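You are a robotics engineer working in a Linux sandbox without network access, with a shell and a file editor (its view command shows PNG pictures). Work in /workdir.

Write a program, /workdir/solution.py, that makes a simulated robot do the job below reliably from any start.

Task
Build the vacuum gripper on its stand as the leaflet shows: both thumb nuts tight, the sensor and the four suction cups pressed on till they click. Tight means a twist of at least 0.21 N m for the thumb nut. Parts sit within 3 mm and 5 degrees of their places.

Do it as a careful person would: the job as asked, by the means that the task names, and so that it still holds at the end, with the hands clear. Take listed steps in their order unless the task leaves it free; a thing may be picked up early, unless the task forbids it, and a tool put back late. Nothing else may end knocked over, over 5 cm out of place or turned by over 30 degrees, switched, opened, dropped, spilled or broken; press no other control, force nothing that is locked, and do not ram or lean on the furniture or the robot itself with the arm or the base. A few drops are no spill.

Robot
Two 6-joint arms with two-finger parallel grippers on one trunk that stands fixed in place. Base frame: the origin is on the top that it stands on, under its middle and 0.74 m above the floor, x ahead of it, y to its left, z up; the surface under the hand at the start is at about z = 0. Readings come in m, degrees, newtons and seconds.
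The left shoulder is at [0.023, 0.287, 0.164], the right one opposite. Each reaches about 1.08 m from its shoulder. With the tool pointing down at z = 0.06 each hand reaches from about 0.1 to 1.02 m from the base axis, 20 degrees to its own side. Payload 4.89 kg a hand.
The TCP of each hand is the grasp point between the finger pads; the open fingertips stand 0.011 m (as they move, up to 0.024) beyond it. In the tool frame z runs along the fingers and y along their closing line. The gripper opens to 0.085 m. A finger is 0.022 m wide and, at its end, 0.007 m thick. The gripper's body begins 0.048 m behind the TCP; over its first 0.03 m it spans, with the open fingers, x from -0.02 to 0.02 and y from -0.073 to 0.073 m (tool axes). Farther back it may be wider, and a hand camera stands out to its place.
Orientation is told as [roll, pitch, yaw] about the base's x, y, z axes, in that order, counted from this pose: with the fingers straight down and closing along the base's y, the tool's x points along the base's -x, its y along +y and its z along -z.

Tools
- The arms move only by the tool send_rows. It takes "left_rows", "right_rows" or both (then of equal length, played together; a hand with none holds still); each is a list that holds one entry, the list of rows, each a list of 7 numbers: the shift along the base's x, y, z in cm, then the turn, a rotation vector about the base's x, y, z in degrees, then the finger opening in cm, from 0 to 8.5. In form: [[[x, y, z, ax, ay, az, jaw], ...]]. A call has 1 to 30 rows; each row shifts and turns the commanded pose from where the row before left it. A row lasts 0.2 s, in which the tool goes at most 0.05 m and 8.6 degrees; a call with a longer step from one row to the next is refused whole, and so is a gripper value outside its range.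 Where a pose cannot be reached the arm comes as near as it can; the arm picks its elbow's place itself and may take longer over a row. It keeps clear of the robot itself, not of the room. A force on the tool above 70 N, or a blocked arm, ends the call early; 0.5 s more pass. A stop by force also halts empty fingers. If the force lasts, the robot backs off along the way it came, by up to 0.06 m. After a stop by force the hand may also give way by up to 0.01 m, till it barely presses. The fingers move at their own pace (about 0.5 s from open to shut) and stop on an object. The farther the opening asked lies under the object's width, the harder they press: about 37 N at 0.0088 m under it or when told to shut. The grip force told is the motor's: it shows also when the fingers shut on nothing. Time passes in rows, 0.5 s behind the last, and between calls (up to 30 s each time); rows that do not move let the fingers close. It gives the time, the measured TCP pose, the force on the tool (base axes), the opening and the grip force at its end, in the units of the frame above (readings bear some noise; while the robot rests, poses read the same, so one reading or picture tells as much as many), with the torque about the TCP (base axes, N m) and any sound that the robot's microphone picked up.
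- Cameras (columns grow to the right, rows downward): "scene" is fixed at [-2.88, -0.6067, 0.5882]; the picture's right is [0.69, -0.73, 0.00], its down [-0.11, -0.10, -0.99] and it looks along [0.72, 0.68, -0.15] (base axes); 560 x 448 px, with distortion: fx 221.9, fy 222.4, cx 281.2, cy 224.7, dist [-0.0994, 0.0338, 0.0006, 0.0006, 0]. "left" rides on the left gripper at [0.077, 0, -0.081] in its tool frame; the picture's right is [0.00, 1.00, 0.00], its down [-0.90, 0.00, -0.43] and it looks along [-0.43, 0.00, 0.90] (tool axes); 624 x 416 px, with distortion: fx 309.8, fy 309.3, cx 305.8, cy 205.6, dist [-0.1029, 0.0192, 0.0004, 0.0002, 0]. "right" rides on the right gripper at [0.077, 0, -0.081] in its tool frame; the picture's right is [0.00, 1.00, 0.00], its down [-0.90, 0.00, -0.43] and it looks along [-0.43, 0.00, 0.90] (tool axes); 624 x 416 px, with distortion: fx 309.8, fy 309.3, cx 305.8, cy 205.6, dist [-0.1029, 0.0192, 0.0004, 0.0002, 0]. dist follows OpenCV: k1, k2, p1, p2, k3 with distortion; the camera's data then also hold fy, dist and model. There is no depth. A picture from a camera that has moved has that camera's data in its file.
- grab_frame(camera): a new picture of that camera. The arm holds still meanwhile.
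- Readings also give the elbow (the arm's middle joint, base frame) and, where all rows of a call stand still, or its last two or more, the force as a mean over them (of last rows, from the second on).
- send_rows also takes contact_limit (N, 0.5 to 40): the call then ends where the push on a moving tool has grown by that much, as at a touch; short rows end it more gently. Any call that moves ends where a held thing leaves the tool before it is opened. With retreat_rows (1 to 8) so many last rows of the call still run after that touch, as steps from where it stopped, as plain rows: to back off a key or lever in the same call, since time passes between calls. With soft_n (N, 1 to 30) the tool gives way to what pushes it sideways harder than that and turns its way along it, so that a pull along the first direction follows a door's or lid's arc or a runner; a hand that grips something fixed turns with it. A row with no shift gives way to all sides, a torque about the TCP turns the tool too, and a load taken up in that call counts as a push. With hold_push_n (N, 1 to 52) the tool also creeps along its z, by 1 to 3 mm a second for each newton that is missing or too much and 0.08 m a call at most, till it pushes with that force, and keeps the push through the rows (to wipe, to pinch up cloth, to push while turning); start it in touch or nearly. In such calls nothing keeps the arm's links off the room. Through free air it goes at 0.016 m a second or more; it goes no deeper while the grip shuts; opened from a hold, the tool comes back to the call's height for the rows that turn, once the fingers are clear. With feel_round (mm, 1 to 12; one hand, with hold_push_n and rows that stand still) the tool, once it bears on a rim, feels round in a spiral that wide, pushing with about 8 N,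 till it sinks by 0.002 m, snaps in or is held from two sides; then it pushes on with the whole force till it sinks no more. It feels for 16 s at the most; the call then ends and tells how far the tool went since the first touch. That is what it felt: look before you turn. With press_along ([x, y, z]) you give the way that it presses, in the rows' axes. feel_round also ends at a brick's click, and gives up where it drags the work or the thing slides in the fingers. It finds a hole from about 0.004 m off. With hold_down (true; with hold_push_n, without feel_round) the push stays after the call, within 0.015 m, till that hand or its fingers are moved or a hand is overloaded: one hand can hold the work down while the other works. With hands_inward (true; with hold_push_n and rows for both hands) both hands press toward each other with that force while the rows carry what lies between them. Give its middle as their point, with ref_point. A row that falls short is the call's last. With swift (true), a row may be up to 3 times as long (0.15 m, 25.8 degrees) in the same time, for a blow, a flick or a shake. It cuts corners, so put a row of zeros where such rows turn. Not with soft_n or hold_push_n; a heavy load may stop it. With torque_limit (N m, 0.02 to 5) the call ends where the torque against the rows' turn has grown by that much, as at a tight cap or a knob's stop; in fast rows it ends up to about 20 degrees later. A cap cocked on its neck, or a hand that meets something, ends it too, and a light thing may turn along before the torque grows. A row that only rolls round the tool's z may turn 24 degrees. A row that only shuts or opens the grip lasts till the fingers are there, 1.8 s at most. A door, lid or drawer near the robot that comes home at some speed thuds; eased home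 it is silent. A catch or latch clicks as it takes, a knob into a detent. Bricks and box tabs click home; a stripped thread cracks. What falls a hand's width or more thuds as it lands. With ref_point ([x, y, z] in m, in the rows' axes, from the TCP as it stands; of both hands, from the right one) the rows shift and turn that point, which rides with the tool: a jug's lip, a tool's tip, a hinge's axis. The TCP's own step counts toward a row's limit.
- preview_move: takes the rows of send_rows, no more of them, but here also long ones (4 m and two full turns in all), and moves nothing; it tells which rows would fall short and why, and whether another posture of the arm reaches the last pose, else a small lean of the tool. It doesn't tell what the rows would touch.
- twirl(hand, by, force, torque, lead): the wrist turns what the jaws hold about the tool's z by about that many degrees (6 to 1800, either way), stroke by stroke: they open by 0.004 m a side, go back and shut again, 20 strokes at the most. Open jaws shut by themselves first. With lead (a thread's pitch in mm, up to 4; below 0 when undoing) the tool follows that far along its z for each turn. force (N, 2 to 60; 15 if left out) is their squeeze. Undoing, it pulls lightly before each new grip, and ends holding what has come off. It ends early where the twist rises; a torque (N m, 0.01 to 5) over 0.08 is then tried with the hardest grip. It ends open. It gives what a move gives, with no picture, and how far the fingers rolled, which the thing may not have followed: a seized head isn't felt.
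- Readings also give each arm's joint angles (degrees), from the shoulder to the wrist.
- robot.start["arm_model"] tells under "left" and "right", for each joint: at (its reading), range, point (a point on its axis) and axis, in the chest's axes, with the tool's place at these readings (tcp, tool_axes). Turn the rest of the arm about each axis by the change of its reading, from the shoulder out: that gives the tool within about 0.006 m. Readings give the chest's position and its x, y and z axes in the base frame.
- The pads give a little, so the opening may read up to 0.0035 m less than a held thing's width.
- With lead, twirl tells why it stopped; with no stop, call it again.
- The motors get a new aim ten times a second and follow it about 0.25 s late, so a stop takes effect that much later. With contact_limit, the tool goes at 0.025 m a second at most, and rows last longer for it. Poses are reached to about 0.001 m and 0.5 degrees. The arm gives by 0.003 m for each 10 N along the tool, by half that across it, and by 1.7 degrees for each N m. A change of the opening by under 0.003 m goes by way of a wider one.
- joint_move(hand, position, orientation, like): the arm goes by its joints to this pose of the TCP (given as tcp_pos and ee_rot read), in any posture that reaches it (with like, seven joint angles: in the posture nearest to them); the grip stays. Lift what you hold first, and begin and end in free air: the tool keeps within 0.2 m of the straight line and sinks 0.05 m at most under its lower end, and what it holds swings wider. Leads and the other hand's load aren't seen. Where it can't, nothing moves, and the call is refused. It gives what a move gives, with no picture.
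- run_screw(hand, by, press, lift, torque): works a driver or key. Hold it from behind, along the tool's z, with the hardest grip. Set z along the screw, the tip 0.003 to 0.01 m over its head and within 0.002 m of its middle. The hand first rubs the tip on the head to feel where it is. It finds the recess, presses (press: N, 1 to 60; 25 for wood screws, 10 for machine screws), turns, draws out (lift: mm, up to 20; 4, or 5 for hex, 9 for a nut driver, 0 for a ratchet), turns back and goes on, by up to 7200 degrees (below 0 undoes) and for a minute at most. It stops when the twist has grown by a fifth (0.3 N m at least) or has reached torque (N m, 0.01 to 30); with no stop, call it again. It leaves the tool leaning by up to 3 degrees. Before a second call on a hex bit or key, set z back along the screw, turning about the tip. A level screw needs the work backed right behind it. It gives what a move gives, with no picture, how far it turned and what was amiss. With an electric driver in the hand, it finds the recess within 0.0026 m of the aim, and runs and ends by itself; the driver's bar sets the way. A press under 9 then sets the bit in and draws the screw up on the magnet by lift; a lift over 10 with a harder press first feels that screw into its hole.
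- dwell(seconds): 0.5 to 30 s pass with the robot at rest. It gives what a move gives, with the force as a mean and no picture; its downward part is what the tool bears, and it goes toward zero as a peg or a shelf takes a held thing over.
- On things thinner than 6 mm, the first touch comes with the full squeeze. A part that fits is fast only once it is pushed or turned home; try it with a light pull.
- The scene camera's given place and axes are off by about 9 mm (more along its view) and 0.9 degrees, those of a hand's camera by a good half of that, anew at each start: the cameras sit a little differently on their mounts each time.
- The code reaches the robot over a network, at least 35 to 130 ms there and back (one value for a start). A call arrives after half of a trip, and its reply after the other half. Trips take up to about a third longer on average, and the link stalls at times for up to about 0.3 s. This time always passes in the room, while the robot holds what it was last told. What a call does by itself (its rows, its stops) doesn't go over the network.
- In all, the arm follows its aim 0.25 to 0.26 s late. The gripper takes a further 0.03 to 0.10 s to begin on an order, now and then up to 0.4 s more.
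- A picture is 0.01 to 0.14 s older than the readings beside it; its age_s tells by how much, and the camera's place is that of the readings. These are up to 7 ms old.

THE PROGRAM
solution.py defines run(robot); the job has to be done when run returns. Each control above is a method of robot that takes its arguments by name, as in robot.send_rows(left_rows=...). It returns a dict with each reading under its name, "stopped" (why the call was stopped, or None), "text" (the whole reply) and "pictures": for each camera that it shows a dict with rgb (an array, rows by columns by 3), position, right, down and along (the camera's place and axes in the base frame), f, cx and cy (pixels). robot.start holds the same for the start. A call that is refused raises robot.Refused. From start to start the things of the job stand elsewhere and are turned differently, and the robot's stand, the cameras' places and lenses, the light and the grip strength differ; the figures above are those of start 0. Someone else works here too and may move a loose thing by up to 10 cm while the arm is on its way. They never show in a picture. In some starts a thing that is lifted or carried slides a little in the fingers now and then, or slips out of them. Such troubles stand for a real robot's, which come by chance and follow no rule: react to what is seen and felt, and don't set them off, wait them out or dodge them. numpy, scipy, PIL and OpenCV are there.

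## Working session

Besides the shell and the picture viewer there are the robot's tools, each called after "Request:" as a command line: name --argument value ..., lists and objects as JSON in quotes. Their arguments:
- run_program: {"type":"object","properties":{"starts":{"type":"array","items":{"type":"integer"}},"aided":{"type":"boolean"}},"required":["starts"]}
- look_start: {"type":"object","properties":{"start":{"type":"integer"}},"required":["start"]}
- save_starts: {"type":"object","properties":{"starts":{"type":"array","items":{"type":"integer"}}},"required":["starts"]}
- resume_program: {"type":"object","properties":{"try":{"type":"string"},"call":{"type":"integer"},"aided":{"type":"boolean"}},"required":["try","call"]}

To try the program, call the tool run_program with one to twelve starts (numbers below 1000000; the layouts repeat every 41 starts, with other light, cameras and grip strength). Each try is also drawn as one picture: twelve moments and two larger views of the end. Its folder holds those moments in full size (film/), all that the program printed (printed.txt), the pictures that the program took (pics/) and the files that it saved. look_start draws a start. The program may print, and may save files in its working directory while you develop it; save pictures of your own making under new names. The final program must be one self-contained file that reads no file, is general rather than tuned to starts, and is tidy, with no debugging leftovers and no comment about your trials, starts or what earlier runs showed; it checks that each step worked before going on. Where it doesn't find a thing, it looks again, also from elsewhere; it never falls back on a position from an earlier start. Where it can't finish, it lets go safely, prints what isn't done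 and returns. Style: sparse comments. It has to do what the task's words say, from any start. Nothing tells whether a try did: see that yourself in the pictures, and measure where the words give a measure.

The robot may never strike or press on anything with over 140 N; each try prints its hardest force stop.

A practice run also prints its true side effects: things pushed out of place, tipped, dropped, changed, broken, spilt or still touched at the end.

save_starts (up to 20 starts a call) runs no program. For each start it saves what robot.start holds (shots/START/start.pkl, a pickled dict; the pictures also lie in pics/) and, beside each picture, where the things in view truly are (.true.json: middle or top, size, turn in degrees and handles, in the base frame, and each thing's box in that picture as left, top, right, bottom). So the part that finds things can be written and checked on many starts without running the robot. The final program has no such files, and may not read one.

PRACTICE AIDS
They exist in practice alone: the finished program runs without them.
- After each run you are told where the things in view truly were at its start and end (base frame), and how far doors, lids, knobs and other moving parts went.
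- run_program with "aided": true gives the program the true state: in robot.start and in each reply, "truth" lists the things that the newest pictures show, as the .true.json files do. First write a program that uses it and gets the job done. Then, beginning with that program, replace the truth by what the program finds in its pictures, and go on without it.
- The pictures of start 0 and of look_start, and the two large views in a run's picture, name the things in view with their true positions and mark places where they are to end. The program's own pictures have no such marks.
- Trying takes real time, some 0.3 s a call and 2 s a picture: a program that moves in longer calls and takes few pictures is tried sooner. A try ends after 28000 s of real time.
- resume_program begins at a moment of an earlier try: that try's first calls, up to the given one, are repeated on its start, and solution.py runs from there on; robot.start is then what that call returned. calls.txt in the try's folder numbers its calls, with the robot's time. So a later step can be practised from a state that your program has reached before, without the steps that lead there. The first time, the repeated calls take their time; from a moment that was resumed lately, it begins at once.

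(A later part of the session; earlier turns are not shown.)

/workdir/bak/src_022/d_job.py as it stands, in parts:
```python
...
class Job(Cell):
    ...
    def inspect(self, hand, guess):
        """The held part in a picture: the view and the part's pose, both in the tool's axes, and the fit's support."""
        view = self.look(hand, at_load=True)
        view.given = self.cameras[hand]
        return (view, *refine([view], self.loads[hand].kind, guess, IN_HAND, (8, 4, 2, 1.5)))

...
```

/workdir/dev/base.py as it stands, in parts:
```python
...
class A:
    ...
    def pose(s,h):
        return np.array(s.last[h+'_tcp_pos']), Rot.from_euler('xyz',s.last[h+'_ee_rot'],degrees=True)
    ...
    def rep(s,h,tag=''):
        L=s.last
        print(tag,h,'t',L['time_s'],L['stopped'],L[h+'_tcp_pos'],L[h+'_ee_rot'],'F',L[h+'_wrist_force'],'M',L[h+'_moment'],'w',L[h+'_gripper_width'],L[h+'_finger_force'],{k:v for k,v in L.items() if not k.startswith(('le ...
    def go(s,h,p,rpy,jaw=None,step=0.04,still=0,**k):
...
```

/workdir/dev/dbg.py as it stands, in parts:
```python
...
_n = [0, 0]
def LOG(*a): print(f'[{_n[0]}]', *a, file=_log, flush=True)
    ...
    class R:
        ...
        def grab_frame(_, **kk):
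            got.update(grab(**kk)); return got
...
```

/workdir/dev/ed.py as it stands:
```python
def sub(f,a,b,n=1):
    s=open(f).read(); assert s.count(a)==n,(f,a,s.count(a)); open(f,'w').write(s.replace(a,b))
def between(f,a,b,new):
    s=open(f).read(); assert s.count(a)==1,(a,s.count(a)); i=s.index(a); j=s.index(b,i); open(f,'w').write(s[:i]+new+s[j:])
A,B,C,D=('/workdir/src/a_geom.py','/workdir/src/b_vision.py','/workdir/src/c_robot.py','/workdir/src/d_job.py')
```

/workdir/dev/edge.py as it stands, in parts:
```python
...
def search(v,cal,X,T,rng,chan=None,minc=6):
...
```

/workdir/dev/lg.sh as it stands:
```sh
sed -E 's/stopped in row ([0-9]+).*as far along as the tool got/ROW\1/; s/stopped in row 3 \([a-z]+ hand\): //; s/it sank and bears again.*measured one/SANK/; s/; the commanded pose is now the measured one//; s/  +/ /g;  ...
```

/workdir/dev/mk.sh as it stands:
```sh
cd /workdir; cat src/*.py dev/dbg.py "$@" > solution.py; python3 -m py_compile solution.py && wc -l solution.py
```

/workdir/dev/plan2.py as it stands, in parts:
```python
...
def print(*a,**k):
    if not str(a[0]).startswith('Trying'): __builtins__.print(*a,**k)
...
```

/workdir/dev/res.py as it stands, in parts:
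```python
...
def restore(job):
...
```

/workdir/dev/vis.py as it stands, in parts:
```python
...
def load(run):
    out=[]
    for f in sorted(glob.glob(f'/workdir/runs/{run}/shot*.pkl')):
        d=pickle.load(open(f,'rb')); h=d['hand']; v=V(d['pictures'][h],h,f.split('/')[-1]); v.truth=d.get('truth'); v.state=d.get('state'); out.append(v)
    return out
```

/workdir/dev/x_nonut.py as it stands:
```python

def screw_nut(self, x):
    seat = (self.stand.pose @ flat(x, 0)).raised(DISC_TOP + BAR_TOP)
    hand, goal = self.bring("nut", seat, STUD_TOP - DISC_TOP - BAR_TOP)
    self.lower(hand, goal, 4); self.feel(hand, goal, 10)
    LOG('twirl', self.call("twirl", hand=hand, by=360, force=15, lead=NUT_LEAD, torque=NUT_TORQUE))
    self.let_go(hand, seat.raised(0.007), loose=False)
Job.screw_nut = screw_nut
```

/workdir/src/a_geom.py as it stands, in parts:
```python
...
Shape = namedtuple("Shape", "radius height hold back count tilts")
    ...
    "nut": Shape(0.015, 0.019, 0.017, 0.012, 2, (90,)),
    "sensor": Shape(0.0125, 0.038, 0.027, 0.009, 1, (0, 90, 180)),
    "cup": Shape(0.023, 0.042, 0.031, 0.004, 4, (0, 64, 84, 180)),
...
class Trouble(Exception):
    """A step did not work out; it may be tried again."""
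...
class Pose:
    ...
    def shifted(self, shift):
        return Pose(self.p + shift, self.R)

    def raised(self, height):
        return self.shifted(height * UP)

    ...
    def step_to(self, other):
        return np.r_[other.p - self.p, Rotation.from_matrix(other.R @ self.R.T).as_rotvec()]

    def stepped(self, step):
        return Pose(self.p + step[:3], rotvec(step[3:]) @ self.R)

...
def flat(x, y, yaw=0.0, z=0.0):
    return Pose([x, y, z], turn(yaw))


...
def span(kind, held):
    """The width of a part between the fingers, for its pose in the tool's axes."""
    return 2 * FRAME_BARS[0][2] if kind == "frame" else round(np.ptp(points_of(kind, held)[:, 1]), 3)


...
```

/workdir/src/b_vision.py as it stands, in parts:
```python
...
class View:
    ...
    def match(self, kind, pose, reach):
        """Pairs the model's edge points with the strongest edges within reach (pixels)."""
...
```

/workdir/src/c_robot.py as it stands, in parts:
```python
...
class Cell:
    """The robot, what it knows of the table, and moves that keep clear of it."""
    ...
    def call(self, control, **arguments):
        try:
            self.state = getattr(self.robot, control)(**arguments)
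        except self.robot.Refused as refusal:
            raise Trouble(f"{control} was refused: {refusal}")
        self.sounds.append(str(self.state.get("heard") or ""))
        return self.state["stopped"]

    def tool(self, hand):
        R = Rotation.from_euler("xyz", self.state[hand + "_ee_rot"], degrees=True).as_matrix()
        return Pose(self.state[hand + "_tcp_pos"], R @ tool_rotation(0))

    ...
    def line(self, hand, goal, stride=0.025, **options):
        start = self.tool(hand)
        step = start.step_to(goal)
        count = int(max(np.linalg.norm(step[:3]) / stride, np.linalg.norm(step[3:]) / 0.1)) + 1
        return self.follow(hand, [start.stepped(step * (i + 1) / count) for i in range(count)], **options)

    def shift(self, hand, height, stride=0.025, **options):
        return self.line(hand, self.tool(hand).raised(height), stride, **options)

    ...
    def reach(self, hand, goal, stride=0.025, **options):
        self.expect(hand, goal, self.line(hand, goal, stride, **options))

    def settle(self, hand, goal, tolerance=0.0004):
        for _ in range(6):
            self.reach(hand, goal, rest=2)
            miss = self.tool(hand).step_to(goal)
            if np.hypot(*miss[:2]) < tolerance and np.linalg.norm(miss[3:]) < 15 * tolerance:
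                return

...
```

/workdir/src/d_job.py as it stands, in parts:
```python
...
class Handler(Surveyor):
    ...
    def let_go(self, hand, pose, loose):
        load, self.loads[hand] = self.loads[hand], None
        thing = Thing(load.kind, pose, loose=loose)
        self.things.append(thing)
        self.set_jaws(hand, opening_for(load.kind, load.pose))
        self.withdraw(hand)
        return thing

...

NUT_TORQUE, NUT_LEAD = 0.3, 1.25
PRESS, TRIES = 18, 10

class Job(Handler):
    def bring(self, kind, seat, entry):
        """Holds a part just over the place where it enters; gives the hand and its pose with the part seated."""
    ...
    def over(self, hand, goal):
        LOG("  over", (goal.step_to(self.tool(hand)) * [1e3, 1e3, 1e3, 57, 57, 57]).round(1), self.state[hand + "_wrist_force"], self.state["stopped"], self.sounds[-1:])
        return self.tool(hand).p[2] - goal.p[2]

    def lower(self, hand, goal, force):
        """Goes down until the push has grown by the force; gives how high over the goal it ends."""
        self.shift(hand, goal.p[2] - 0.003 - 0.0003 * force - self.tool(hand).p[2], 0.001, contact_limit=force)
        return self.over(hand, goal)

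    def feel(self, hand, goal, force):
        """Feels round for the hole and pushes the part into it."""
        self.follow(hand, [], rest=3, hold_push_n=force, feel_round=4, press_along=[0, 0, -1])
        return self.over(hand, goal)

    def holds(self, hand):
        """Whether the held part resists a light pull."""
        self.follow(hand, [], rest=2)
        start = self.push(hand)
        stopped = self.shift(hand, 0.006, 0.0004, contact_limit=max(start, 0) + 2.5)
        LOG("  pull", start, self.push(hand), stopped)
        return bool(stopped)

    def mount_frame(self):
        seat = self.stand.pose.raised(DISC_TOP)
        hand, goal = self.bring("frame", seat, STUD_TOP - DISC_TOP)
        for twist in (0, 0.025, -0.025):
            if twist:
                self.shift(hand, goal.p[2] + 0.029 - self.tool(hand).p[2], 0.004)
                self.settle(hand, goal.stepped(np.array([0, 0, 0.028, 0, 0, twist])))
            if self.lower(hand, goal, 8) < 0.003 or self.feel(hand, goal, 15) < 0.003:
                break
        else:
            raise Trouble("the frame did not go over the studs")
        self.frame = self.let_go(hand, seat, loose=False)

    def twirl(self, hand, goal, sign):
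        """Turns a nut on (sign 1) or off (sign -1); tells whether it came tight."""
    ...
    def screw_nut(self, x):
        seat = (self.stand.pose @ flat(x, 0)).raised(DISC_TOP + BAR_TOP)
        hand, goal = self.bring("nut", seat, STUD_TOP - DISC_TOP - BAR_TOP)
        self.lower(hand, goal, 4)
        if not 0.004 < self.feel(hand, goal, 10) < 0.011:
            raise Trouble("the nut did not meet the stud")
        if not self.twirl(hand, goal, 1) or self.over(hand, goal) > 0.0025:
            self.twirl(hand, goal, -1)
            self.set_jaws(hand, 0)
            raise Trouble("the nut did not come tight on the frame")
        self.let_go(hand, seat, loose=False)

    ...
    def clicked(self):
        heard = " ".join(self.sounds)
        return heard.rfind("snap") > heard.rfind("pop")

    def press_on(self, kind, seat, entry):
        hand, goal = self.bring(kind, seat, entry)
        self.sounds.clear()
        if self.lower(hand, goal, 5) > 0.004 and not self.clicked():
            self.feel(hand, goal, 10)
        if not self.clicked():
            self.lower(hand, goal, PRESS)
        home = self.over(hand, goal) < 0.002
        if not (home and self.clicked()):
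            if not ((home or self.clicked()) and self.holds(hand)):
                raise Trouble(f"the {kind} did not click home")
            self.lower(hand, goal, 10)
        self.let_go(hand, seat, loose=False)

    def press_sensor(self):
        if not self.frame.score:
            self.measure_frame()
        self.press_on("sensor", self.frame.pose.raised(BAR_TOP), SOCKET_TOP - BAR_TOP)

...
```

```bash
cd /workdir && cat > dev/t16.py <<'E'
import pickle,glob,re,sys
import numpy as np
for lg in sorted(glob.glob('/workdir/runs/02[1-9]*/log.txt')):
    L=open(lg).read().split('\n'); run=lg.split('/')[-2]
    for i,l in enumerate(L):
        m=re.match(r'\[(\d+)\] grip sensor',l)
        if not m: continue
        try: d=pickle.load(open(lg.replace('log.txt',f'v{int(m[1]):03d}.pkl'),'rb'))
        except Exception as e: continue
        T={t['name']:t for t in d['truth'] or []}; s=T.get('carton sensor'); f=T.get('gripper frame')
        out=[]
        for k in L[i+1:i+12]:
            if 'STEP' in k or 'TROUBLE' in k: break
            mm=re.search(r'over \[([^\]]*)\].*\[([^\]]*)\]$',k)
            if mm: out.append(' '.join(mm[1].split()[:5])+(' SNAP' if 'snap' in mm[2] else ''))
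            if 'pull' in k: out.append('pull '+('held' if 'stopped' in k else 'free'))
        print(run,m[1],d['hand'][0],'yaw',s and f and round((s['yaw']-f['yaw'])%360),'tilt',s and s['tilt'],'|',' | '.join(dict.fromkeys(out)))
E
python3 dev/t16.py; sed -n '/^211/,/^217/p' runs/025_start8/calls.txt | cut -c1-200; grep -n "^\[21[1-6]\]" runs/025_start8/log.txt | cut -c1-420 | head -4
```

```text
021_start0 183 r yaw 63 tilt 0 | 
021_start0 186 r yaw 63 tilt 1 | 
021_start0 212 l yaw 33 tilt 0 | 
021_start1 178 r yaw 25 tilt 0 | 
021_start2 163 r yaw 150 tilt 1 | 
021_start3 158 r yaw 119 tilt 0 | 0.4 0.6 9.4 0. 0.1 | -0. 0.1 0.1 -0.2 0.2 SNAP
024_start1 211 r yaw 24 tilt 1 | 0.7 -0.5 1.2 0.1 0.1 | -0.4 -2.5 1.2 0.7 -0.8 | pull free
024_start1 242 l yaw 337 tilt 0 | 0.5 -0.7 9.5 -0. 0.2 | -1.7 1. 0.5 -0.5 -0.3 | pull free
024_start1 270 l yaw 346 tilt 0 | 0.1 -0.4 11. 0.2 0.2 | 0.2 -0.1 0.4 0. 0.1 SNAP
024_start4 259 r yaw 41 tilt 1 | 0.7 -0. 1.1 0.1 0. | 1.8 -1.1 1. 0.3 -0.4 | pull free
024_start4 289 r yaw 60 tilt 1 | 0.2 -0.7 9.3 0. 0.4 | 0.7 -0.5 0.1 0.1 0.3 SNAP
024_start8 314 r yaw 54 tilt 1 | 0.6 -0.5 1.1 -0.3 0.1 | -0.3 -2.1 1.1 0.5 -0.7 | pull free
024_start8 347 r yaw 13 tilt 1 | -0.5 -0.2 0.4 -0.1 -0.2 SNAP | -0.5 1.3 0.1 -0.2 0.2
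025_start2 201 r yaw 95 tilt 0 | -0.2 0.8 -0.2 -0.1 -0.1 SNAP
025_start5 161 r yaw 257 tilt 0 | 0.2 0.1 0.3 0.4 0.2 SNAP
025_start7 179 r yaw 73 tilt 0 | 0.4 0.3 0.1 -0.1 -0.3 SNAP
025_start8 204 r yaw 42 tilt 0 | -0.2 -0.4 8.7 0.1 -0. | 1.3 -0.2 0.9 -0.5 0.6 | 1.3 -0.2 0.8 -0.5 0.5 | pull held | 1.3 -0.3 0.8 -0.5 0.6
211 664.6 s send_rows
212 670.8 s send_rows
213 672.9 s send_rows
214 673.9 s send_rows
215 674.9 s send_rows
216 676.6 s send_rows
217 677.6 s send_rows
61:[211]   over [-0.2 -0.4  8.7  0.1 -0.   0.1] [1.3, -1.1, 0.3] stopped in row 10 (right hand): the force on the tool changed by as much as was asked; the commanded pose now lies on the row's line, as far along as the tool got ['']
62:[212]   ! None stopped in row 3 (right hand): it sank and bears again, or is held from two sides; the commanded pose is now the measured one
63:[212]   over [ 1.3 -0.2  0.9 -0.5  0.6  0.6] [-0.5, -1.0, 1.6] stopped in row 3 (right hand): it sank and bears again, or is held from two sides; the commanded pose is now the measured one ['']
64:[213]   over [ 1.3 -0.2  0.8 -0.5  0.5  0.6] [-0.2, 0.3, 2.3] stopped in row 8 (right hand): the force on the tool changed by as much as was asked; the commanded pose now lies on the row's line, as far along as the tool got ['']
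```

```bash
cd /workdir && python3 dev/res.py runs/025_start8/cp186.pkl && cat > dev/x_s1.py <<'E'
def run(robot):
    j = Job(robot); restore(j); h = 'right'; j.jaws[h] = 0
    P0 = j.tool(h)
    def rep(tag):
        T = [t for t in j.state.get('truth') or [] if t['name'] == 'carton sensor']
        print(tag, (P0.step_to(j.tool(h)) * [1e3, 1e3, 1e3, 57, 57, 57]).round(1), j.state[h + '_wrist_force'], j.state[h + '_moment'], j.state.get('heard'), (j.state['stopped'] or '')[:18])
        return 'snap' in str(j.state.get('heard'))
    def press(f):
        j.shift(h, -0.012, 0.001, contact_limit=f)
    def truth():
        print([t for t in robot.grab_frame(camera=h)['truth'] if t['name'] in ('carton sensor',)])
    truth()
    press(8)
    if rep('press'): return truth()
    for k in range(1, 7):
        j.reach(h, P0.stepped(np.r_[0, 0, 0.0005, 0, 0, np.radians(-8 * k)]), rest=1); rep('turn')
        press(8)
        if rep('press'): return truth()
    truth()
E
sh dev/mk.sh dev/_res.py dev/x_s1.py; ls start0/pics
```

```text
1815 solution.py
000_left.json
000_left.png
000_right.json
000_right.png
000_scene.json
000_scene.png
```

Request:
resume_program --try "025_start8" --call 213 --aided true

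```text
start 8: the program ran to its end; ended at 566 s after 15 calls; force stops 4, the hardest at 70 N; side effects: vg sensor is still touched; picture: runs/026_start8/film.png
truly, at the start (base frame, m): gripper frame middle [0.226, 0.186, 0.017], turned -28.0 degrees; thumb nut middle [0.235, -0.211, 0.01], turned -100.0 degrees; thumb nut middle [0.437, -0.104, 0.01], turned 177.0 degrees; carton sensor middle [0.306, -0.296, 0.019], turned -109.0 degrees; suction cup middle [0.147, -0.127, 0.021], turned 20.0 degrees; suction cup middle [0.416, -0.202, 0.021], turned 127.0 degrees; suction cup middle [0.309, -0.439, 0.021], turned 132.0 degrees; sensor rest middle [0.4, -0.36, 0.007], turned -90.0 degrees; parts bin middle [0.675, -0.56, 0.038], turned -92.0 degrees; leaflet middle [0.666, -0.056, 0.133], turned -92.0 degrees; parts bin middle [0.675, -0.7, 0.038], turned -87.0 degrees
truly, at the end (base frame, m): gripper frame middle [0.273, 0.079, 0.041], turned -67.0 degrees; thumb nut middle [0.224, -0.21, 0.01], turned -102.0 degrees; thumb nut middle [0.295, -0.15, 0.072], turned -130.0 degrees; carton sensor middle [0.292, -0.099, 0.065], turned -97.0 degrees; suction cup middle [0.147, -0.127, 0.021], turned 20.0 degrees; suction cup middle [0.416, -0.202, 0.021], turned 127.0 degrees; suction cup middle [0.309, -0.439, 0.021], turned 132.0 degrees; sensor rest middle [0.4, -0.36, 0.007], turned -90.0 degrees; leaflet middle [0.666, -0.056, 0.133], turned -92.0 degrees
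[{'name': 'carton sensor', 'centre': [0.288, -0.099, 0.065], 'size': [0.025, 0.025, 0.038], 'yaw': -49.0, 'tilt': 0, 'foot_top_z': [0.046, 0.084]}]
press [-0.9  0.  -0.1  0.  -0.1 -0. ] [-0.7, 0.6, 1.7] [-0.02, -0.02, 0.0] None stopped in row 4 (
turn [ 0.8 -0.4  1.  -0.  -0.  -8. ] [0.0, -0.4, -1.2] [0.0, 0.02, -0.02] None 
press [ 0.7 -0.3  0.1 -0.  -0.  -8. ] [0.3, 0.0, 0.3] [0.0, 0.01, 0.02] None stopped in row 5 (
turn [  1.3  -0.6   1.    0.1   0.1 -15.7] [-0.2, 0.7, -0.5] [-0.01, -0.01, 0.01] None 
press [  1.   -0.6   0.    0.1   0.1 -15.7] [-0.1, -0.4, -0.2] [-0.04, -0.01, 0.02] None stopped in row 2 (
turn [ -0.1   0.4  -0.1   0.1   0.1 -24. ] [-0.4, -0.7, -0.4] [0.0, -0.02, 0.0] None 
press [ -0.6   0.6  -0.1   0.1   0.1 -24. ] [-0.6, 0.6, 0.9] [0.0, 0.02, -0.03] None stopped in row 5 (
turn [  0.4   0.4  -0.1   0.1   0.1 -31.8] [-0.3, -0.1, 0.3] [-0.01, -0.02, -0.01] None 
press [  0.    0.4  -0.1   0.1   0.2 -31.8] [0.0, -0.5, 1.0] [0.01, 0.04, -0.01] None stopped in row 5 (
turn [ -0.3  -0.6   1.1  -0.2  -0.3 -39.8] [0.4, -1.3, -0.6] [-0.02, 0.02, -0.01] None 
press [ -0.5  -1.   -0.1   0.1  -0.4 -39.8] [-0.2, -0.3, 0.3] [0.01, 0.04, 0.02] None stopped in row 5 (
turn [ -0.4  -0.2   0.9  -0.1   0.2 -47.8] [-0.4, 0.6, -0.4] [0.0, 0.03, 0.02] None 
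press [  0.    0.2   0.1  -0.    0.2 -47.8] [-0.4, -0.6, 0.6] [0.01, 0.03, -0.01] None stopped in row 3 (
[{'name': 'carton sensor', 'centre': [0.292, -0.099, 0.065], 'size': [0.025, 0.025, 0.038], 'yaw': -97.0, 'tilt': 0, 'foot_top_z': [0.046, 0.084]}]
```

```bash
cd /workdir && cat > dev/x_s2.py <<'E'
def press_on(self, kind, seat, entry):
    hand, goal = self.bring(kind, seat, entry)
    def rel():
        T = {t['name']: t for t in self.robot.grab_frame(camera=hand)['truth']}; _n[0] += 1
        s, f = T['carton sensor'], T['gripper frame']
        return (s['yaw'] - f['yaw']) % 360, s['centre'], s['tilt']
    y0 = rel()[0]; LOG('yaw0', y0)
    a = (-y0 + 45) % 90 - 45; b = a + (45 if a < 0 else -45)
    trials = [(y, 0, 0) for y in range(-45, 46, 15)]
    for y in (a, b): trials += [(y, dx, dy) for r in (0.6, 1.2) for dx, dy in ((r, 0), (0, r), (-r, 0), (0, -r))]
    for y, dx, dy in trials:
        try:
            g = (Pose(seat.p) @ flat(dx / 1e3, dy / 1e3, np.radians(y)) @ Pose(-seat.p)) @ goal
            self.settle(hand, g.raised(0.017), 0.00025)
            self.sounds.clear()
            o = self.lower(hand, g, 5); res = [round(1e3 * o, 1)]; e = (1e3 * g.step_to(self.tool(hand))[:2]).round(1)
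            if self.clicked(): res.append('SNAP')
            elif o < 0.004:
                res.append(round(1e3 * self.lower(hand, g, 16), 1))
                if self.clicked(): res.append('SNAP2')
            if o < 0.004:
                res.append(rel()[1:])
                for f in (3, 6, 9, 12, 16):
                    z = self.tool(hand).p[2]
                    if not self.shift(hand, 0.008, 0.0006, contact_limit=f) or 'pop' in self.sounds[-1] or self.tool(hand).p[2] - g.p[2] > 0.004: break
                res.append(('out', f, 'pop' in ' '.join(self.sounds)))
            self.shift(hand, g.p[2] + 0.017 - self.tool(hand).p[2], 0.003)
            LOG('TRIAL', round((y0 + y) % 360), dx, dy, e, *res)
        except Trouble as t: LOG('TRIAL', y, dx, dy, t)
    raise SystemError('end')
Job.press_on = press_on
E
sh dev/mk.sh dev/x_s2.py
```

```text
1801 solution.py
```

Request:
run_program --starts '[1,3,4,6]' --aided true

```text
start 1: the program ran to its end; ended at 978 s after 424 calls; force stops 0; side effects: vg sensor is still touched; picture: runs/027_start1/film.png
truly, at the start (base frame, m): gripper frame middle [0.338, 0.276, 0.017], turned 87.0 degrees; carton sensor middle [0.304, -0.132, 0.019], turned 99.0 degrees; suction cup middle [0.055, -0.219, 0.021], turned 132.0 degrees; suction cup middle [0.292, -0.464, 0.021], turned -139.0 degrees; suction cup middle [0.181, -0.047, 0.021], turned -113.0 degrees; suction cup middle [0.424, -0.163, 0.021], turned -82.0 degrees; leaflet middle [0.63, 0.125, 0.133], turned -83.0 degrees; sensor rest middle [0.4, -0.26, 0.007], turned -90.0 degrees; parts bin middle [0.675, -0.46, 0.038], turned -92.0 degrees; parts bin middle [0.675, -0.6, 0.038], turned -87.0 degrees
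truly, at the end (base frame, m): gripper frame middle [0.295, -0.001, 0.063], turned 90.0 degrees; thumb nut middle [0.295, -0.05, 0.071], turned 141.0 degrees; thumb nut middle [0.295, 0.05, 0.071], turned 53.0 degrees; carton sensor middle [0.294, -0.001, 0.098], turned 132.0 degrees; suction cup middle [0.055, -0.219, 0.021], turned 132.0 degrees; suction cup middle [0.292, -0.464, 0.021], turned -139.0 degrees; suction cup middle [0.181, -0.047, 0.021], turned -113.0 degrees; suction cup middle [0.424, -0.163, 0.021], turned -82.0 degrees; sensor rest middle [0.4, -0.26, 0.007], turned -90.0 degrees; leaflet middle [0.63, 0.125, 0.133], turned -83.0 degrees
Trying again: the nut does not lie as it did.
CRASH SystemError('end')

start 3: the program ran to its end; ended at 973 s after 417 calls; force stops 0; side effects: vg sensor is still touched; picture: runs/027_start3/film.png
truly, at the start (base frame, m): gripper frame middle [0.279, 0.289, 0.017], turned 8.0 degrees; carton sensor middle [0.353, -0.144, 0.019], turned 149.0 degrees; suction cup middle [0.347, -0.41, 0.021], turned 138.0 degrees; leaflet middle [0.553, 0.113, 0.133], turned -90.0 degrees; parts bin middle [0.625, -0.46, 0.038], turned -92.0 degrees; parts bin middle [0.625, -0.6, 0.038], turned -87.0 degrees; sensor rest middle [0.35, -0.26, 0.007], turned -90.0 degrees
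truly, at the end (base frame, m): gripper frame middle [0.245, 0.001, 0.063], turned -90.0 degrees; thumb nut middle [0.245, -0.05, 0.071], turned -68.0 degrees; thumb nut middle [0.245, 0.05, 0.071], turned 63.0 degrees; carton sensor middle [0.245, 0.0, 0.098], turned -137.0 degrees; suction cup middle [0.088, -0.047, 0.021], turned 162.0 degrees; leaflet middle [0.553, 0.113, 0.133], turned -90.0 degrees
Trying again: the frame does not lie as it did.
CRASH SystemError('end')

start 4: the program ran to its end; ended at 959 s after 418 calls; force stops 0; side effects: vg sensor is still touched; picture: runs/027_start4/film.png
truly, at the start (base frame, m): gripper frame middle [0.282, 0.282, 0.017], turned 12.0 degrees; thumb nut middle [0.447, -0.334, 0.01], turned -51.0 degrees; thumb nut middle [0.238, -0.359, 0.01], turned -173.0 degrees; carton sensor middle [0.222, -0.461, 0.019], turned 113.0 degrees; suction cup middle [0.351, -0.11, 0.021], turned -124.0 degrees; suction cup middle [0.168, -0.296, 0.021], turned 156.0 degrees; suction cup middle [0.374, 0.128, 0.021], turned 143.0 degrees; suction cup middle [0.426, -0.004, 0.021], turned 160.0 degrees; leaflet middle [0.61, -0.071, 0.133], turned -81.0 degrees; sensor rest middle [0.4, -0.26, 0.007], turned -90.0 degrees; parts bin middle [0.675, -0.46, 0.038], turned -92.0 degrees
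truly, at the end (base frame, m): gripper frame middle [0.294, 0.0, 0.063], turned 90.0 degrees; thumb nut middle [0.295, -0.05, 0.071], turned 24.0 degrees; thumb nut middle [0.295, 0.05, 0.071], turned 115.0 degrees; carton sensor middle [0.294, -0.001, 0.098], turned 133.0 degrees; suction cup middle [0.298, -0.212, 0.021], turned -85.0 degrees; suction cup middle [0.168, -0.296, 0.021], turned 156.0 degrees; suction cup middle [0.487, 0.234, 0.021], turned 127.0 degrees; suction cup middle [0.426, -0.004, 0.021], turned 160.0 degrees; sensor rest middle [0.4, -0.26, 0.007], turned -90.0 degrees; leaflet middle [0.61, -0.071, 0.133], turned -81.0 degrees
CRASH SystemError('end')

start 6: the program ran to its end; ended at 973 s after 417 calls; force stops 0; side effects: vg sensor is still touched; picture: runs/027_start6/film.png
truly, at the start (base frame, m): gripper frame middle [0.241, 0.237, 0.017], turned -15.0 degrees; suction cup middle [0.478, -0.144, 0.021], turned -58.0 degrees; suction cup middle [0.4, -0.137, 0.021], turned -4.0 degrees; leaflet middle [0.662, 0.131, 0.133], turned -90.0 degrees; parts bin middle [0.675, -0.46, 0.038], turned -92.0 degrees; parts bin middle [0.675, -0.6, 0.038], turned -87.0 degrees; sensor rest middle [0.4, -0.26, 0.007], turned -90.0 degrees
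truly, at the end (base frame, m): gripper frame middle [0.294, 0.0, 0.063], turned 90.0 degrees; thumb nut middle [0.295, 0.05, 0.071], turned -85.0 degrees; thumb nut middle [0.295, -0.05, 0.071], turned -62.0 degrees; carton sensor middle [0.294, -0.002, 0.097], turned -137.0 degrees; suction cup middle [0.376, -0.334, 0.021], turned 172.0 degrees; suction cup middle [0.426, -0.056, 0.021], turned 7.0 degrees; sensor rest middle [0.4, -0.26, 0.007], turned -90.0 degrees; leaflet middle [0.662, 0.131, 0.133], turned -90.0 degrees
CRASH SystemError('end')
```

```bash
cd /workdir; for r in 1 3 4 6; do echo == $r; grep TRIAL runs/027_start$r/log.txt | sed -E "s/^\[[0-9]+\] TRIAL //; s/  +/ /g; s/\[ /[/g; s/\(\[[-0-9.]+, [-0-9.]+, ([0-9.]+)\], ([0-9]+)\)/z\1 t\2/; s/\('out', ([0-9]+), True\)/POP\1/; s/\('out', ([0-9]+), False\)/out\1/" | paste - - | cut -c1-150; done
```

```text
== 1
346 0 0 [0.4 -0.1] 0.7 0.6 z0.082 t0 out6	1 0 0 [0.5 0.2] 8.9
16 0 0 [0.3 -0.6] -0.2 -0.2 z0.081 t0 out6	31 0 0 [0.4 -0.4] 0.2 0.1 z0.081 t0 out6
46 0 0 [0.8 -0.2] 8.9	61 0 0 [0.6 -0.7] -0.0 SNAP z0.081 t0 POP9
76 0 0 [0.3 0.1] 9.4	0 0.6 0 [0.5 0.3] 9.7
0 0 0.6 [0.5 -1.3] 0.1 SNAP z0.081 t0 POP3	0 -0.6 0 [0.8 -0.3] 1.2 -0.0 SNAP2 z0.081 t0 POP9
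0 0 -0.6 [0.5 -0.1] -0.0 SNAP z0.081 t0 POP9	0 1.2 0 [-0.2 0.3] 9.8
0 0 1.2 [-0.1 -0.3] 10.7	0 -1.2 0 [1.5 -0.4] 9.0
0 0 -1.2 [0.7 0.3] 0.1 SNAP z0.081 t0 POP9	45 0.6 0 [0.1 -0.8] -0.0 SNAP z0.081 t0 POP9
45 0 0.6 [0.4 -0. ] 10.2	45 -0.6 0 [0.4 -0.2] 10.0
45 0 -0.6 [0.6 -0. ] 0.3 SNAP z0.081 t0 POP9	45 1.2 0 [0.2 -0.4] 9.5
45 0 1.2 [0.2 -0.2] 10.7	45 -1.2 0 [0.8 0.3] 10.4
45 0 -1.2 [0.6 0.6] 0.5 SNAP z0.081 t0 POP12	
== 3
254 0 0 [-0.1 0. ] 0.2 SNAP z0.081 t0 POP9	269 0 0 [0.2 0.3] 9.4
284 0 0 [0.4 -0. ] 1.4 0.1 SNAP2 z0.081 t0 POP9	299 0 0 [-0.4 0.5] 0.2 SNAP z0.081 t0 POP12
314 0 0 [-1.9 -0.2] 10.3	329 0 0 [-0.4 0.2] 0.1 SNAP z0.081 t0 POP9
344 0 0 [-0.3 0.2] 0.2 SNAP z0.081 t0 POP9	270 0.6 0 [-0.8 0.5] 0.2 SNAP z0.081 t0 POP9
270 0 0.6 [-0.2 -0.4] 0.2 SNAP z0.081 t0 POP6	270 -0.6 0 [0.3 -0. ] 9.7
270 0 -0.6 [-0.2 0.9] 0.3 SNAP z0.081 t0 POP9	270 1.2 0 [-1.4 0.3] 0.4 SNAP z0.081 t0 POP9
270 0 1.2 [0.9 1.1] 11.6	270 -1.2 0 [-0.4 -0.7] 10.9
270 0 -1.2 [-0.1 -0.2] 10.4	315 0.6 0 [-0.9 0.3] 0.2 SNAP z0.081 t0 POP9
315 0 0.6 [-0.4 -0.3] 0.3 SNAP z0.081 t0 POP6	315 -0.6 0 [0.3 0.5] 0.4 SNAP z0.081 t0 POP12
315 0 -0.6 [-0.3 -0.2] 9.6	315 1.2 0 [-0.4 1. ] 10.1
315 0 1.2 [-0.3 -0.8] 0.2 SNAP z0.081 t0 POP6	315 -1.2 0 [0.1 -0. ] 3.6 0.3 SNAP2 z0.081 t0 POP12
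315 0 -1.2 [-0.9 0.9] 9.6	
== 4
7 0 0 [0. -0.3] 0.1 SNAP z0.081 t0 POP9	22 0 0 [-0.1 0.2] 8.6
37 0 0 [0.2 -0.1] 1.1 -0.1 SNAP2 z0.081 t0 POP9	52 0 0 [0.2 -0.7] 0.2 SNAP z0.081 t0 POP9
67 0 0 [0.1 0.2] 9.7	82 0 0 [0.7 -0.6] -0.0 SNAP z0.081 t0 POP9
97 0 0 [-0.3 -0.1] 10.1	90 0.6 0 [0. -0.9] -0.0 SNAP z0.081 t0 POP9
90 0 0.6 [0.4 -0.5] 9.6	90 -0.6 0 [0.1 0.5] 10.6
90 0 -0.6 [0.9 -0.2] 0.3 SNAP z0.081 t0 POP3	90 1.2 0 [0.1 0.4] 9.8
90 0 1.2 [0.6 -0.3] 10.5	90 -1.2 0 [0.9 0.1] 10.2
90 0 -1.2 [0.8 0.4] 0.2 SNAP z0.081 t0 POP9	45 0.6 0 [-0.4 -0.6] 0.1 SNAP z0.081 t0 POP9
45 0 0.6 [0. 0.3] 10.6	45 -0.6 0 [0.2 -0.2] 9.3
45 0 -0.6 [0.1 -0.1] 0.3 SNAP z0.081 t0 POP12	45 1.2 0 [-0.4 0.2] 9.8
45 0 1.2 [0.4 -1.1] 9.7	45 -1.2 0 [1.4 -0.9] 0.1 SNAP z0.081 t0 POP9
45 0 -1.2 [-0.1 0.4] 0.2 SNAP z0.081 t0 POP12	
== 6
51 0 0 [-0.2 -1. ] 0.9 0.5 SNAP2 z0.081 t0 out3	66 0 0 [0.2 -0.3] 1.4 0.4 z0.081 t0 POP9
81 0 0 [0.1 -0.2] 0.3 SNAP z0.081 t0 POP9	96 0 0 [0.2 -0.1] 0.3 SNAP z0.081 t0 POP12
111 0 0 [0.3 -0. ] 0.4 SNAP z0.081 t0 POP9	126 0 0 [0.4 0.3] 0.6 SNAP z0.081 t0 POP9
141 0 0 [0.4 0.4] 0.6 SNAP z0.081 t0 POP9	90 0.6 0 [-0.6 0.1] 0.8 SNAP z0.081 t0 POP9
90 0 0.6 [-0.1 -0.5] 0.5 SNAP z0.081 t0 POP9	90 -0.6 0 [0.8 -0. ] 0.9 SNAP z0.081 t0 POP9
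90 0 -0.6 [0.2 0.5] 0.6 SNAP z0.081 t0 POP9	90 1.2 0 [-0.8 -0.1] 9.7
90 0 1.2 [0.4 -0.5] 10.0	90 -1.2 0 [1.1 -0.2] 0.8 SNAP z0.081 t0 POP9
90 0 -1.2 [0.2 1.3] 0.9 SNAP z0.081 t0 POP9	135 0.6 0 [-0.3 0.1] 0.7 SNAP z0.081 t0 POP9
135 0 0.6 [0.4 -0.5] 0.8 SNAP z0.081 t0 POP9	135 -0.6 0 [0.1 0.2] 9.5
135 0 -0.6 [-0.1 0.1] 10.2	135 1.2 0 [-0.6 0.4] 9.9
135 0 1.2 [0.6 -0.2] 10.4	135 -1.2 0 [0.9 0.2] 9.5
135 0 -1.2 [0. 0.7] 10.1	
```

```bash
cd /workdir && W=130 sh dev/lg.sh runs/027_start1/log.txt | sed -n '/grip sensor/,$p' | head -32; echo; W=130 sh dev/lg.sh runs/027_start6/log.txt | sed -n '/grip sensor/,$p' | head -14; awk '$1>=190 && $1<=235' runs/027_start1/calls.txt | tr '\n' ';' | sed 's/ s send_rows//g'
```

```text
[193] grip sensor 0.0 0.73
[200] yaw0 31.0
[207] over [0.4 -0.1 0.7 -0.1 0.2 0.4] [0.6, -0.5, 0.7] ROW18 ['']
[208] over [0.4 -0.2 0.6 0.1 0. 0.4] [0.8, -0.9, 2.4] ROW9 ['']
[212] TRIAL 346 0 0 [0.4 -0.1] 0.7 0.6 ([0.295, 0.0, 0.082], 0) ('out', 6, False)
[219] over [0.5 0.2 8.9 0.1 0. 0.2] [1.3, 0.2, 1.1] ROW11 ['']
[220] TRIAL 1 0 0 [0.5 0.2] 8.9
[223] over [0.3 -0.6 -0.2 0.1 0.1 0. ] [-0.4, -0.8, -0.8] ROW20 ['']
[224] over [0.3 -0.6 -0.2 0.1 0.1 0. ] [1.2, -0.8, 3.1] ROW8 ['']
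[228] TRIAL 16 0 0 [0.3 -0.6] -0.2 -0.2 ([0.294, 0.0, 0.081], 0) ('out', 6, False)
[235] over [0.4 -0.4 0.2 -0.1 -0.3 -0.1] [-0.5, -0.2, -0.2] ROW19 ['']
[236] over [0.7 -0.5 0.1 -0. -0.1 -0.1] [2.9, -2.9, 0.8] ROW8 ['']
[240] TRIAL 31 0 0 [0.4 -0.4] 0.2 0.1 ([0.295, 0.0, 0.081], 0) ('out', 6, False)
[247] over [0.8 -0.2 8.9 -0.1 0.1 -0.2] [-0.2, -0.4, -0.3] ROW11 ['']
[248] TRIAL 46 0 0 [0.8 -0.2] 8.9
[255] ! snap ROW19
[255] over [0.6 -0.7 -0. -0.1 0.1 0.4] [-0.3, -2.9, -2.6] ROW19 ['snap']
[259] ! pop None
[260] TRIAL 61 0 0 [0.6 -0.7] -0.0 SNAP ([0.295, -0.001, 0.081], 0) ('out', 9, True)
[267] over [0.3 0.1 9.4 0.2 0.1 0.1] [-0.2, 0.4, 0.5] ROW11 ['']
[268] TRIAL 76 0 0 [0.3 0.1] 9.4
[275] over [0.5 0.3 9.7 0.1 0.2 0.1] [-0.3, 0.3, 0.4] ROW10 ['']
[276] TRIAL 0 0.6 0 [0.5 0.3] 9.7
[283] ! snap ROW19
[283] over [0.5 -1.3 0.1 -0. -0.1 0.1] [0.6, -1.3, -1.5] ROW19 ['snap']
[285] ! pop ROW3
[286] TRIAL 0 0 0.6 [0.5 -1.3] 0.1 SNAP ([0.295, -0.001, 0.081], 0) ('out', 3, True)
[293] over [0.8 -0.3 1.2 -0.5 -0.1 0.2] [2.5, -0.3, -0.4] ROW19 ['']
[294] ! snap ROW8
[294] over [1.1 -0.5 -0. -0.3 -0.1 0.2] [4.1, -2.0, 0.8] ROW8 ['snap']
[298] ! pop ROW6
[299] TRIAL 0 -0.6 0 [0.8 -0.3] 1.2 -0.0 SNAP2 ([0.295, -0.001, 0.081], 0) ('out', 9, True)

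[177] grip sensor 0.0 0.87
[184] yaw0 96.0
[191] over [-0.2 -1. 0.9 0.1 -0. -0.3] [0.1, 0.7, 1.2] ROW17 ['']
[192] ! snap ROW8
[192] over [-0.1 -0.9 0.5 0.1 0.2 -0.3] [-0.5, 1.0, 1.0] ROW8 ['snap']
[195] TRIAL 51 0 0 [-0.2 -1. ] 0.9 0.5 SNAP2 ([0.294, 0.0, 0.081], 0) ('out', 3, False)
[199] over [0.2 -0.3 1.4 0. 0.1 0. ] [0.4, 0.7, 1.2] ROW19 ['']
[200] over [0.3 0. 0.4 0. 0.2 0. ] [-0.5, -1.0, 0.9] ROW8 ['']
[202] ! snap ROW4
[204] ! pop None
[205] TRIAL 66 0 0 [0.2 -0.3] 1.4 0.4 ([0.295, 0.0, 0.081], 0) ('out', 9, True)
[207] ! snap ROW19
[207] over [0.1 -0.2 0.3 0. 0.2 0. ] [-0.5, 0.9, -0.8] ROW19 ['snap']
[211] ! pop None
190 626.4;191 629.0;192 630.4;193 630.5 s grab_frame;194 632.1;195 633.2;196 634.4;197 635.6;198 636.8;199 638.0;200 638.0 s grab_frame;201 640.6;202 641.8;203 643.0;204 644.2;205 645.4;206 646.5;207 650.8;208 653.1;209 653.2 s grab_frame;210 654.3;211 657.7;212 658.9;213 660.4;214 661.6;215 662.8;216 664.0;217 665.2;218 666.4;219 669.2;220 670.4;221 672.0;222 673.1;223 677.7;224 680.0;225 680.0 s grab_frame;226 681.8;227 685.1;228 686.3;229 687.9;230 689.1;231 690.2;232 691.4;233 692.6;234 693.8;235 698.2;
```

```bash
cd /workdir && sed -i "s/print(run,m\[1\],d\['hand'\]\[0\],'yaw'.*'|',/print(run,m[1],d['hand'][0],'held',(1e3*d['load'][1]).round(1),'|',/" dev/t16.py && python3 dev/t16.py | cut -c1-170 | tail -n 18
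```

```text
021_start1 178 r held [-0.6  0.  36.2] | 
021_start2 163 r held [ 1.1  0.  35.7] | 
021_start3 158 r held [ 0.7  0.  38.2] | 0.4 0.6 9.4 0. 0.1 | -0. 0.1 0.1 -0.2 0.2 SNAP
024_start1 211 r held [ 0.2  0.  34.9] | 0.7 -0.5 1.2 0.1 0.1 | -0.4 -2.5 1.2 0.7 -0.8 | pull free
024_start1 242 l held [-0.1  0.  35.6] | 0.5 -0.7 9.5 -0. 0.2 | -1.7 1. 0.5 -0.5 -0.3 | pull free
024_start1 270 l held [ 0.4  0.  35.9] | 0.1 -0.4 11. 0.2 0.2 | 0.2 -0.1 0.4 0. 0.1 SNAP
024_start4 259 r held [ 0.4  0.  35. ] | 0.7 -0. 1.1 0.1 0. | 1.8 -1.1 1. 0.3 -0.4 | pull free
024_start4 289 r held [-0.5  0.  36.9] | 0.2 -0.7 9.3 0. 0.4 | 0.7 -0.5 0.1 0.1 0.3 SNAP
024_start8 314 r held [-1.6  0.  35. ] | 0.6 -0.5 1.1 -0.3 0.1 | -0.3 -2.1 1.1 0.5 -0.7 | pull free
024_start8 347 r held [-0.1  0.  35.9] | -0.5 -0.2 0.4 -0.1 -0.2 SNAP | -0.5 1.3 0.1 -0.2 0.2
025_start2 201 r held [-0.4  0.  37.2] | -0.2 0.8 -0.2 -0.1 -0.1 SNAP
025_start5 161 r held [ 0.2  0.  36.1] | 0.2 0.1 0.3 0.4 0.2 SNAP
025_start7 179 r held [ 0.2  0.  37. ] | 0.4 0.3 0.1 -0.1 -0.3 SNAP
025_start8 204 r held [-1.5  0.  35.2] | -0.2 -0.4 8.7 0.1 -0. | 1.3 -0.2 0.9 -0.5 0.6 | 1.3 -0.2 0.8 -0.5 0.5 | pull held | 1.3 -0.3 0.8 -0.5 0.6
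027_start1 193 r held [ 0.2  0.  35.9] | 0.4 -0.1 0.7 -0.1 0.2 | 0.4 -0.2 0.6 0.1 0. | 0.5 0.2 8.9 0.1 0. | 0.3 -0.6 -0.2 0.1 0.1 | 0.4 -0.4 0.2 -0.1 -0.3 | 0.7 -0.5 0.1 
027_start3 173 r held [ 0.   0.  38.2] | -0.1 0. 0.2 0.1 0. SNAP | 0.2 0.3 9.4 -0.1 -0.4 | 0.4 -0. 1.4 0.2 0.2 | -0.1 0.4 0.1 0.1 0.2 SNAP
027_start4 192 r held [-0.2  0.  36.8] | 0. -0.3 0.1 0.2 0.4 SNAP | -0.1 0.2 8.6 0.1 -0.2 | 0.2 -0.1 1.1 0.1 0.4 | 0.2 -0.7 -0.1 0. 0.4 SNAP
027_start6 177 l held [ 0.3  0.  35.6] | -0.2 -1. 0.9 0.1 -0. | -0.1 -0.9 0.5 0.1 0.2 SNAP | 0.2 -0.3 1.4 0. 0.1 | 0.3 0. 0.4 0. 0.2
```

```bash
cd /workdir && grep -H " pull " runs/02[0-5]*/log.txt | cut -c1-90; echo; grep -c "snap" runs/02[45]*/log.txt | tr '\n' ' '; echo; for r in 1 3; do W=150 sh dev/lg.sh runs/027_start$r/log.txt | grep -B2 -A8 TROUBLE | head -14; done;  W=150 sh dev/lg.sh runs/025_start7/log.txt | grep -A5 TROUBLE | head -24
```

```text
runs/024_start1/log.txt:[218]   pull 0.3 -1.2 None
runs/024_start1/log.txt:[247]   pull 1.5 0.8 None
runs/024_start4/log.txt:[266]   pull 9.1 1.2 None
runs/024_start8/log.txt:[324]   pull 0.3 -0.5 None
runs/025_start8/log.txt:[215]   pull 0.2 0.4 stopped in row 2 (right hand): the force on t

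runs/024_start0/log.txt:0 runs/024_start1/log.txt:2 runs/024_start4/log.txt:10 runs/024_start8/log.txt:8 runs/025_start2/log.txt:15 runs/025_start5/log.txt:15 runs/025_start7/log.txt:15 runs/025_start8/log.txt:12 
[117] STEP thumb nut 2 358.1 [('c', 18, -4), ('c', 5, -22), ('n', 20, -36), ('n', 54, -37), ('c', 42, -16), ('c', 29, -46), ('s', 30, -21)]
[120] measure nut [0.5439 -0.3736 0. ] [0.5555 -0.3876 0. ] 0.0 False
[120] TROUBLE the nut does not lie as it did
[135] examine nut [0.5439 -0.3736 0.0095] 3 [0.5499 -0.3736 0.0148] 90 -169 -169 -0.6 False
[135] flat [0.5589 -0.4321 0.0095] 0 0.0
[135] truth []
[142] picked nut right 0.0301 0.03 45
[148] put nut 0 45 [0.36 -0.342 0. ] 0.1 ROW23
[157] picked nut right 0.0289 0.03 0
[162] grip nut 0.0 0.79
[169] over [0.3 -0.6 7.6 0.3 0.1 0.2] [-1.3, -1.9, 1.3] ROW6 ['']
[67] put nut 0 0 [0.232 -0.182 0. ] -0.1 ROW24
[74] measure frame [0.279 0.2889 0. ] [0.2792 0.2888 0. ] 0.13 False
[74] TROUBLE the frame does not lie as it did
[89] examine frame [0.279 0.2889 0.017 ] 3 [0.3187 0.3513 0.017 ] 0 0 10 0.81 True
[89] truth [([0.318, 0.351, 0.017], 0, 10.0)]
[99] picked frame left 0.0342 0.034 0
[104] grip frame 0.0 0.74
[111] over [0.1 0.3 0.3 -0.1 0.4 -0.1] [0.0, -0.9, -4.7] ROW30 ['']
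[113] STEP thumb nut 1 217.3 [('c', 9, -5), ('n', 37, -3), ('c', 16, -28), ('s', 36, -14), ('c', 26, -52), ('c', 35, -41), ('n', 23, -18)]
[121] picked nut right 0.0289 0.029 0
[126] grip nut 0.0 0.81
[217] TROUBLE the cup slipped out of the fingers
[235] examine cup [0.1441 -0.0578 0.021 ] 4 [0.1451 -0.0608 0.021 ] 0 0 26 0.98 True
[235] truth [([0.145, -0.061, 0.021], 0, 61.0)]
[244] picked cup left 0.0444 0.046 0
[249] grip cup 0.0 0.85
[256] ! snap ROW19
--
[263] TROUBLE the cup does not lie as it did
[281] examine cup [0.3114 -0.3673 0.021 ] 4 [0.332 -0.438 0.021] 0 0 -7 0.98 True
[281] truth [([0.333, -0.439, 0.021], 0, 117.0)]
[288] picked cup right 0.0453 0.045 0
[293] grip cup 0.0 0.85
[296] over [-0.4 -0.3 8.8 0. -0.1 -0.1] [0.2, -1.1, 0.2] ROW10 ['']
```

```bash
cd /workdir && python3 - <<'E'
exec(open('/workdir/dev/ed.py').read())
sub(A,"Shape(0.0125, 0.038, 0.027, 0.009, 1,","Shape(0.0125, 0.038, 0.027, 0.013, 1,")
between(D,"    def holds(self, hand):","    def mount_frame(self):","")
sub(D,"if self.lower(hand, goal, 8) < 0.003 or self.feel(hand, goal, 15) < 0.003:","if self.lower(hand, goal, 8) < 0.007 or self.feel(hand, goal, 15) < 0.007:")
sub(D,"""        if not 0.004 < self.feel(hand, goal, 10) < 0.011:
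            raise Trouble("the nut did not meet the stud")
        if not self.twirl(hand, goal, 1) or self.over(hand, goal) > 0.0025:
""","""        if not 0.004 < self.feel(hand, goal, 10) < 0.012:
            raise Trouble("the nut did not meet the stud")
        goal = self.tool(hand).raised(-NUT_TRAVEL)
        if not self.twirl(hand, goal, 1) or self.over(hand, goal) > 0.002:
""")
sub(D,"NUT_TORQUE, NUT_LEAD = 0.3, 1.25","NUT_TORQUE, NUT_LEAD, NUT_TRAVEL = 0.3, 1.25, 0.0072")
between(D,"        home = self.over(hand, goal) < 0.002","    def press_sensor(self):","""        if not self.clicked():
            if not self.shift(hand, 0.012, 0.0006, contact_limit=PULL):
                raise Trouble(f"the {kind} did not click home")
            self.lower(hand, goal, 10)
        self.let_go(hand, seat, loose=False)

""")
sub(D,"PRESS, TRIES = 18, 10","PRESS, PULL, TRIES = 18, 13, 10")
E
cat > dev/x_slip2.py <<'E'

_follow, _lal, _go, _cg = Cell.follow, Job.look_at_load, Job.go, Job.check_grip
MODES = {'frame': ['lift', 'mid', 'late', 'end'], 'nut': ['low', 'end', 'low']}
DROP = dict(mode=None, inbring=False)
def drop(self, hand, poses, n):
    DROP['mode'] = None; load = self.loads[hand]
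    steps = [a.step_to(b) for a, b in zip([self.tool(hand)] + poses, poses[:n + 2])] + [np.zeros(6)] * 8
    w = 100 * (span(load.kind, load.pose) + 0.014)
    rows = [[*map(float, np.r_[100 * s[:3], np.degrees(s[3:])]), w if n <= i < n + 4 else 0] for i, s in enumerate(steps)]
    for i in range(0, len(rows), 30): self.call('send_rows', **{hand + '_rows': [rows[i:i + 30]]})
    LOG('DROP', load.kind, self.tool(hand).p)
    return _follow(self, hand, [], rest=3)
def follow(self, hand, poses, jaw=None, rest=0, **o):
    m = DROP['mode']
    if m and self.loads[hand] and not o:
        if m == 'lift' and len(poses) > 5: return drop(self, hand, poses, 3)
        if m in ('mid', 'late') and len(poses) > 8: return drop(self, hand, poses, int(len(poses) * (0.5 if m == 'mid' else 0.75)))
    return _follow(self, hand, poses, jaw, rest, **o)
def lal(self, hand):
    import inspect
    if inspect.stack()[1].function == 'pick':
        q = MODES.get(self.loads[hand].kind)
        DROP['mode'] = q.pop(0) if q and inspect.stack()[2].function == 'fetch' and self.loads[hand].pose.R[2, 2] < -0.8 else None
    return _lal(self, hand)
def go(self, stance, height=0.0, jaw=None):
    _go(self, stance, height, jaw)
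    if DROP['mode'] == 'end' and self.loads[stance.hand]: drop(self, stance.hand, [], 0)
def cg(self, hand):
    if DROP['mode'] == 'low':
        self.line(hand, self.tool(hand).shifted(np.r_[self.random.normal(0, 0.004, 2), 0])); drop(self, hand, [], 0)
    return _cg(self, hand)
Cell.follow, Job.look_at_load, Job.go, Job.check_grip = follow, lal, go, cg
_steps = Job.steps
Job.steps = lambda self: _steps(self)[:3]
E
sh dev/mk.sh dev/x_slip2.py dev/x_nonut.py; grep -n "def check_grip" -A12 src/d_job.py | tail -5
```

```text
1804 solution.py
287-        return np.linalg.norm(load.pose.p - before.p)
288-
289-    def let_go(self, hand, pose, loose):
290-        load, self.loads[hand] = self.loads[hand], None
291-        thing = Thing(load.kind, pose, loose=loose)
```

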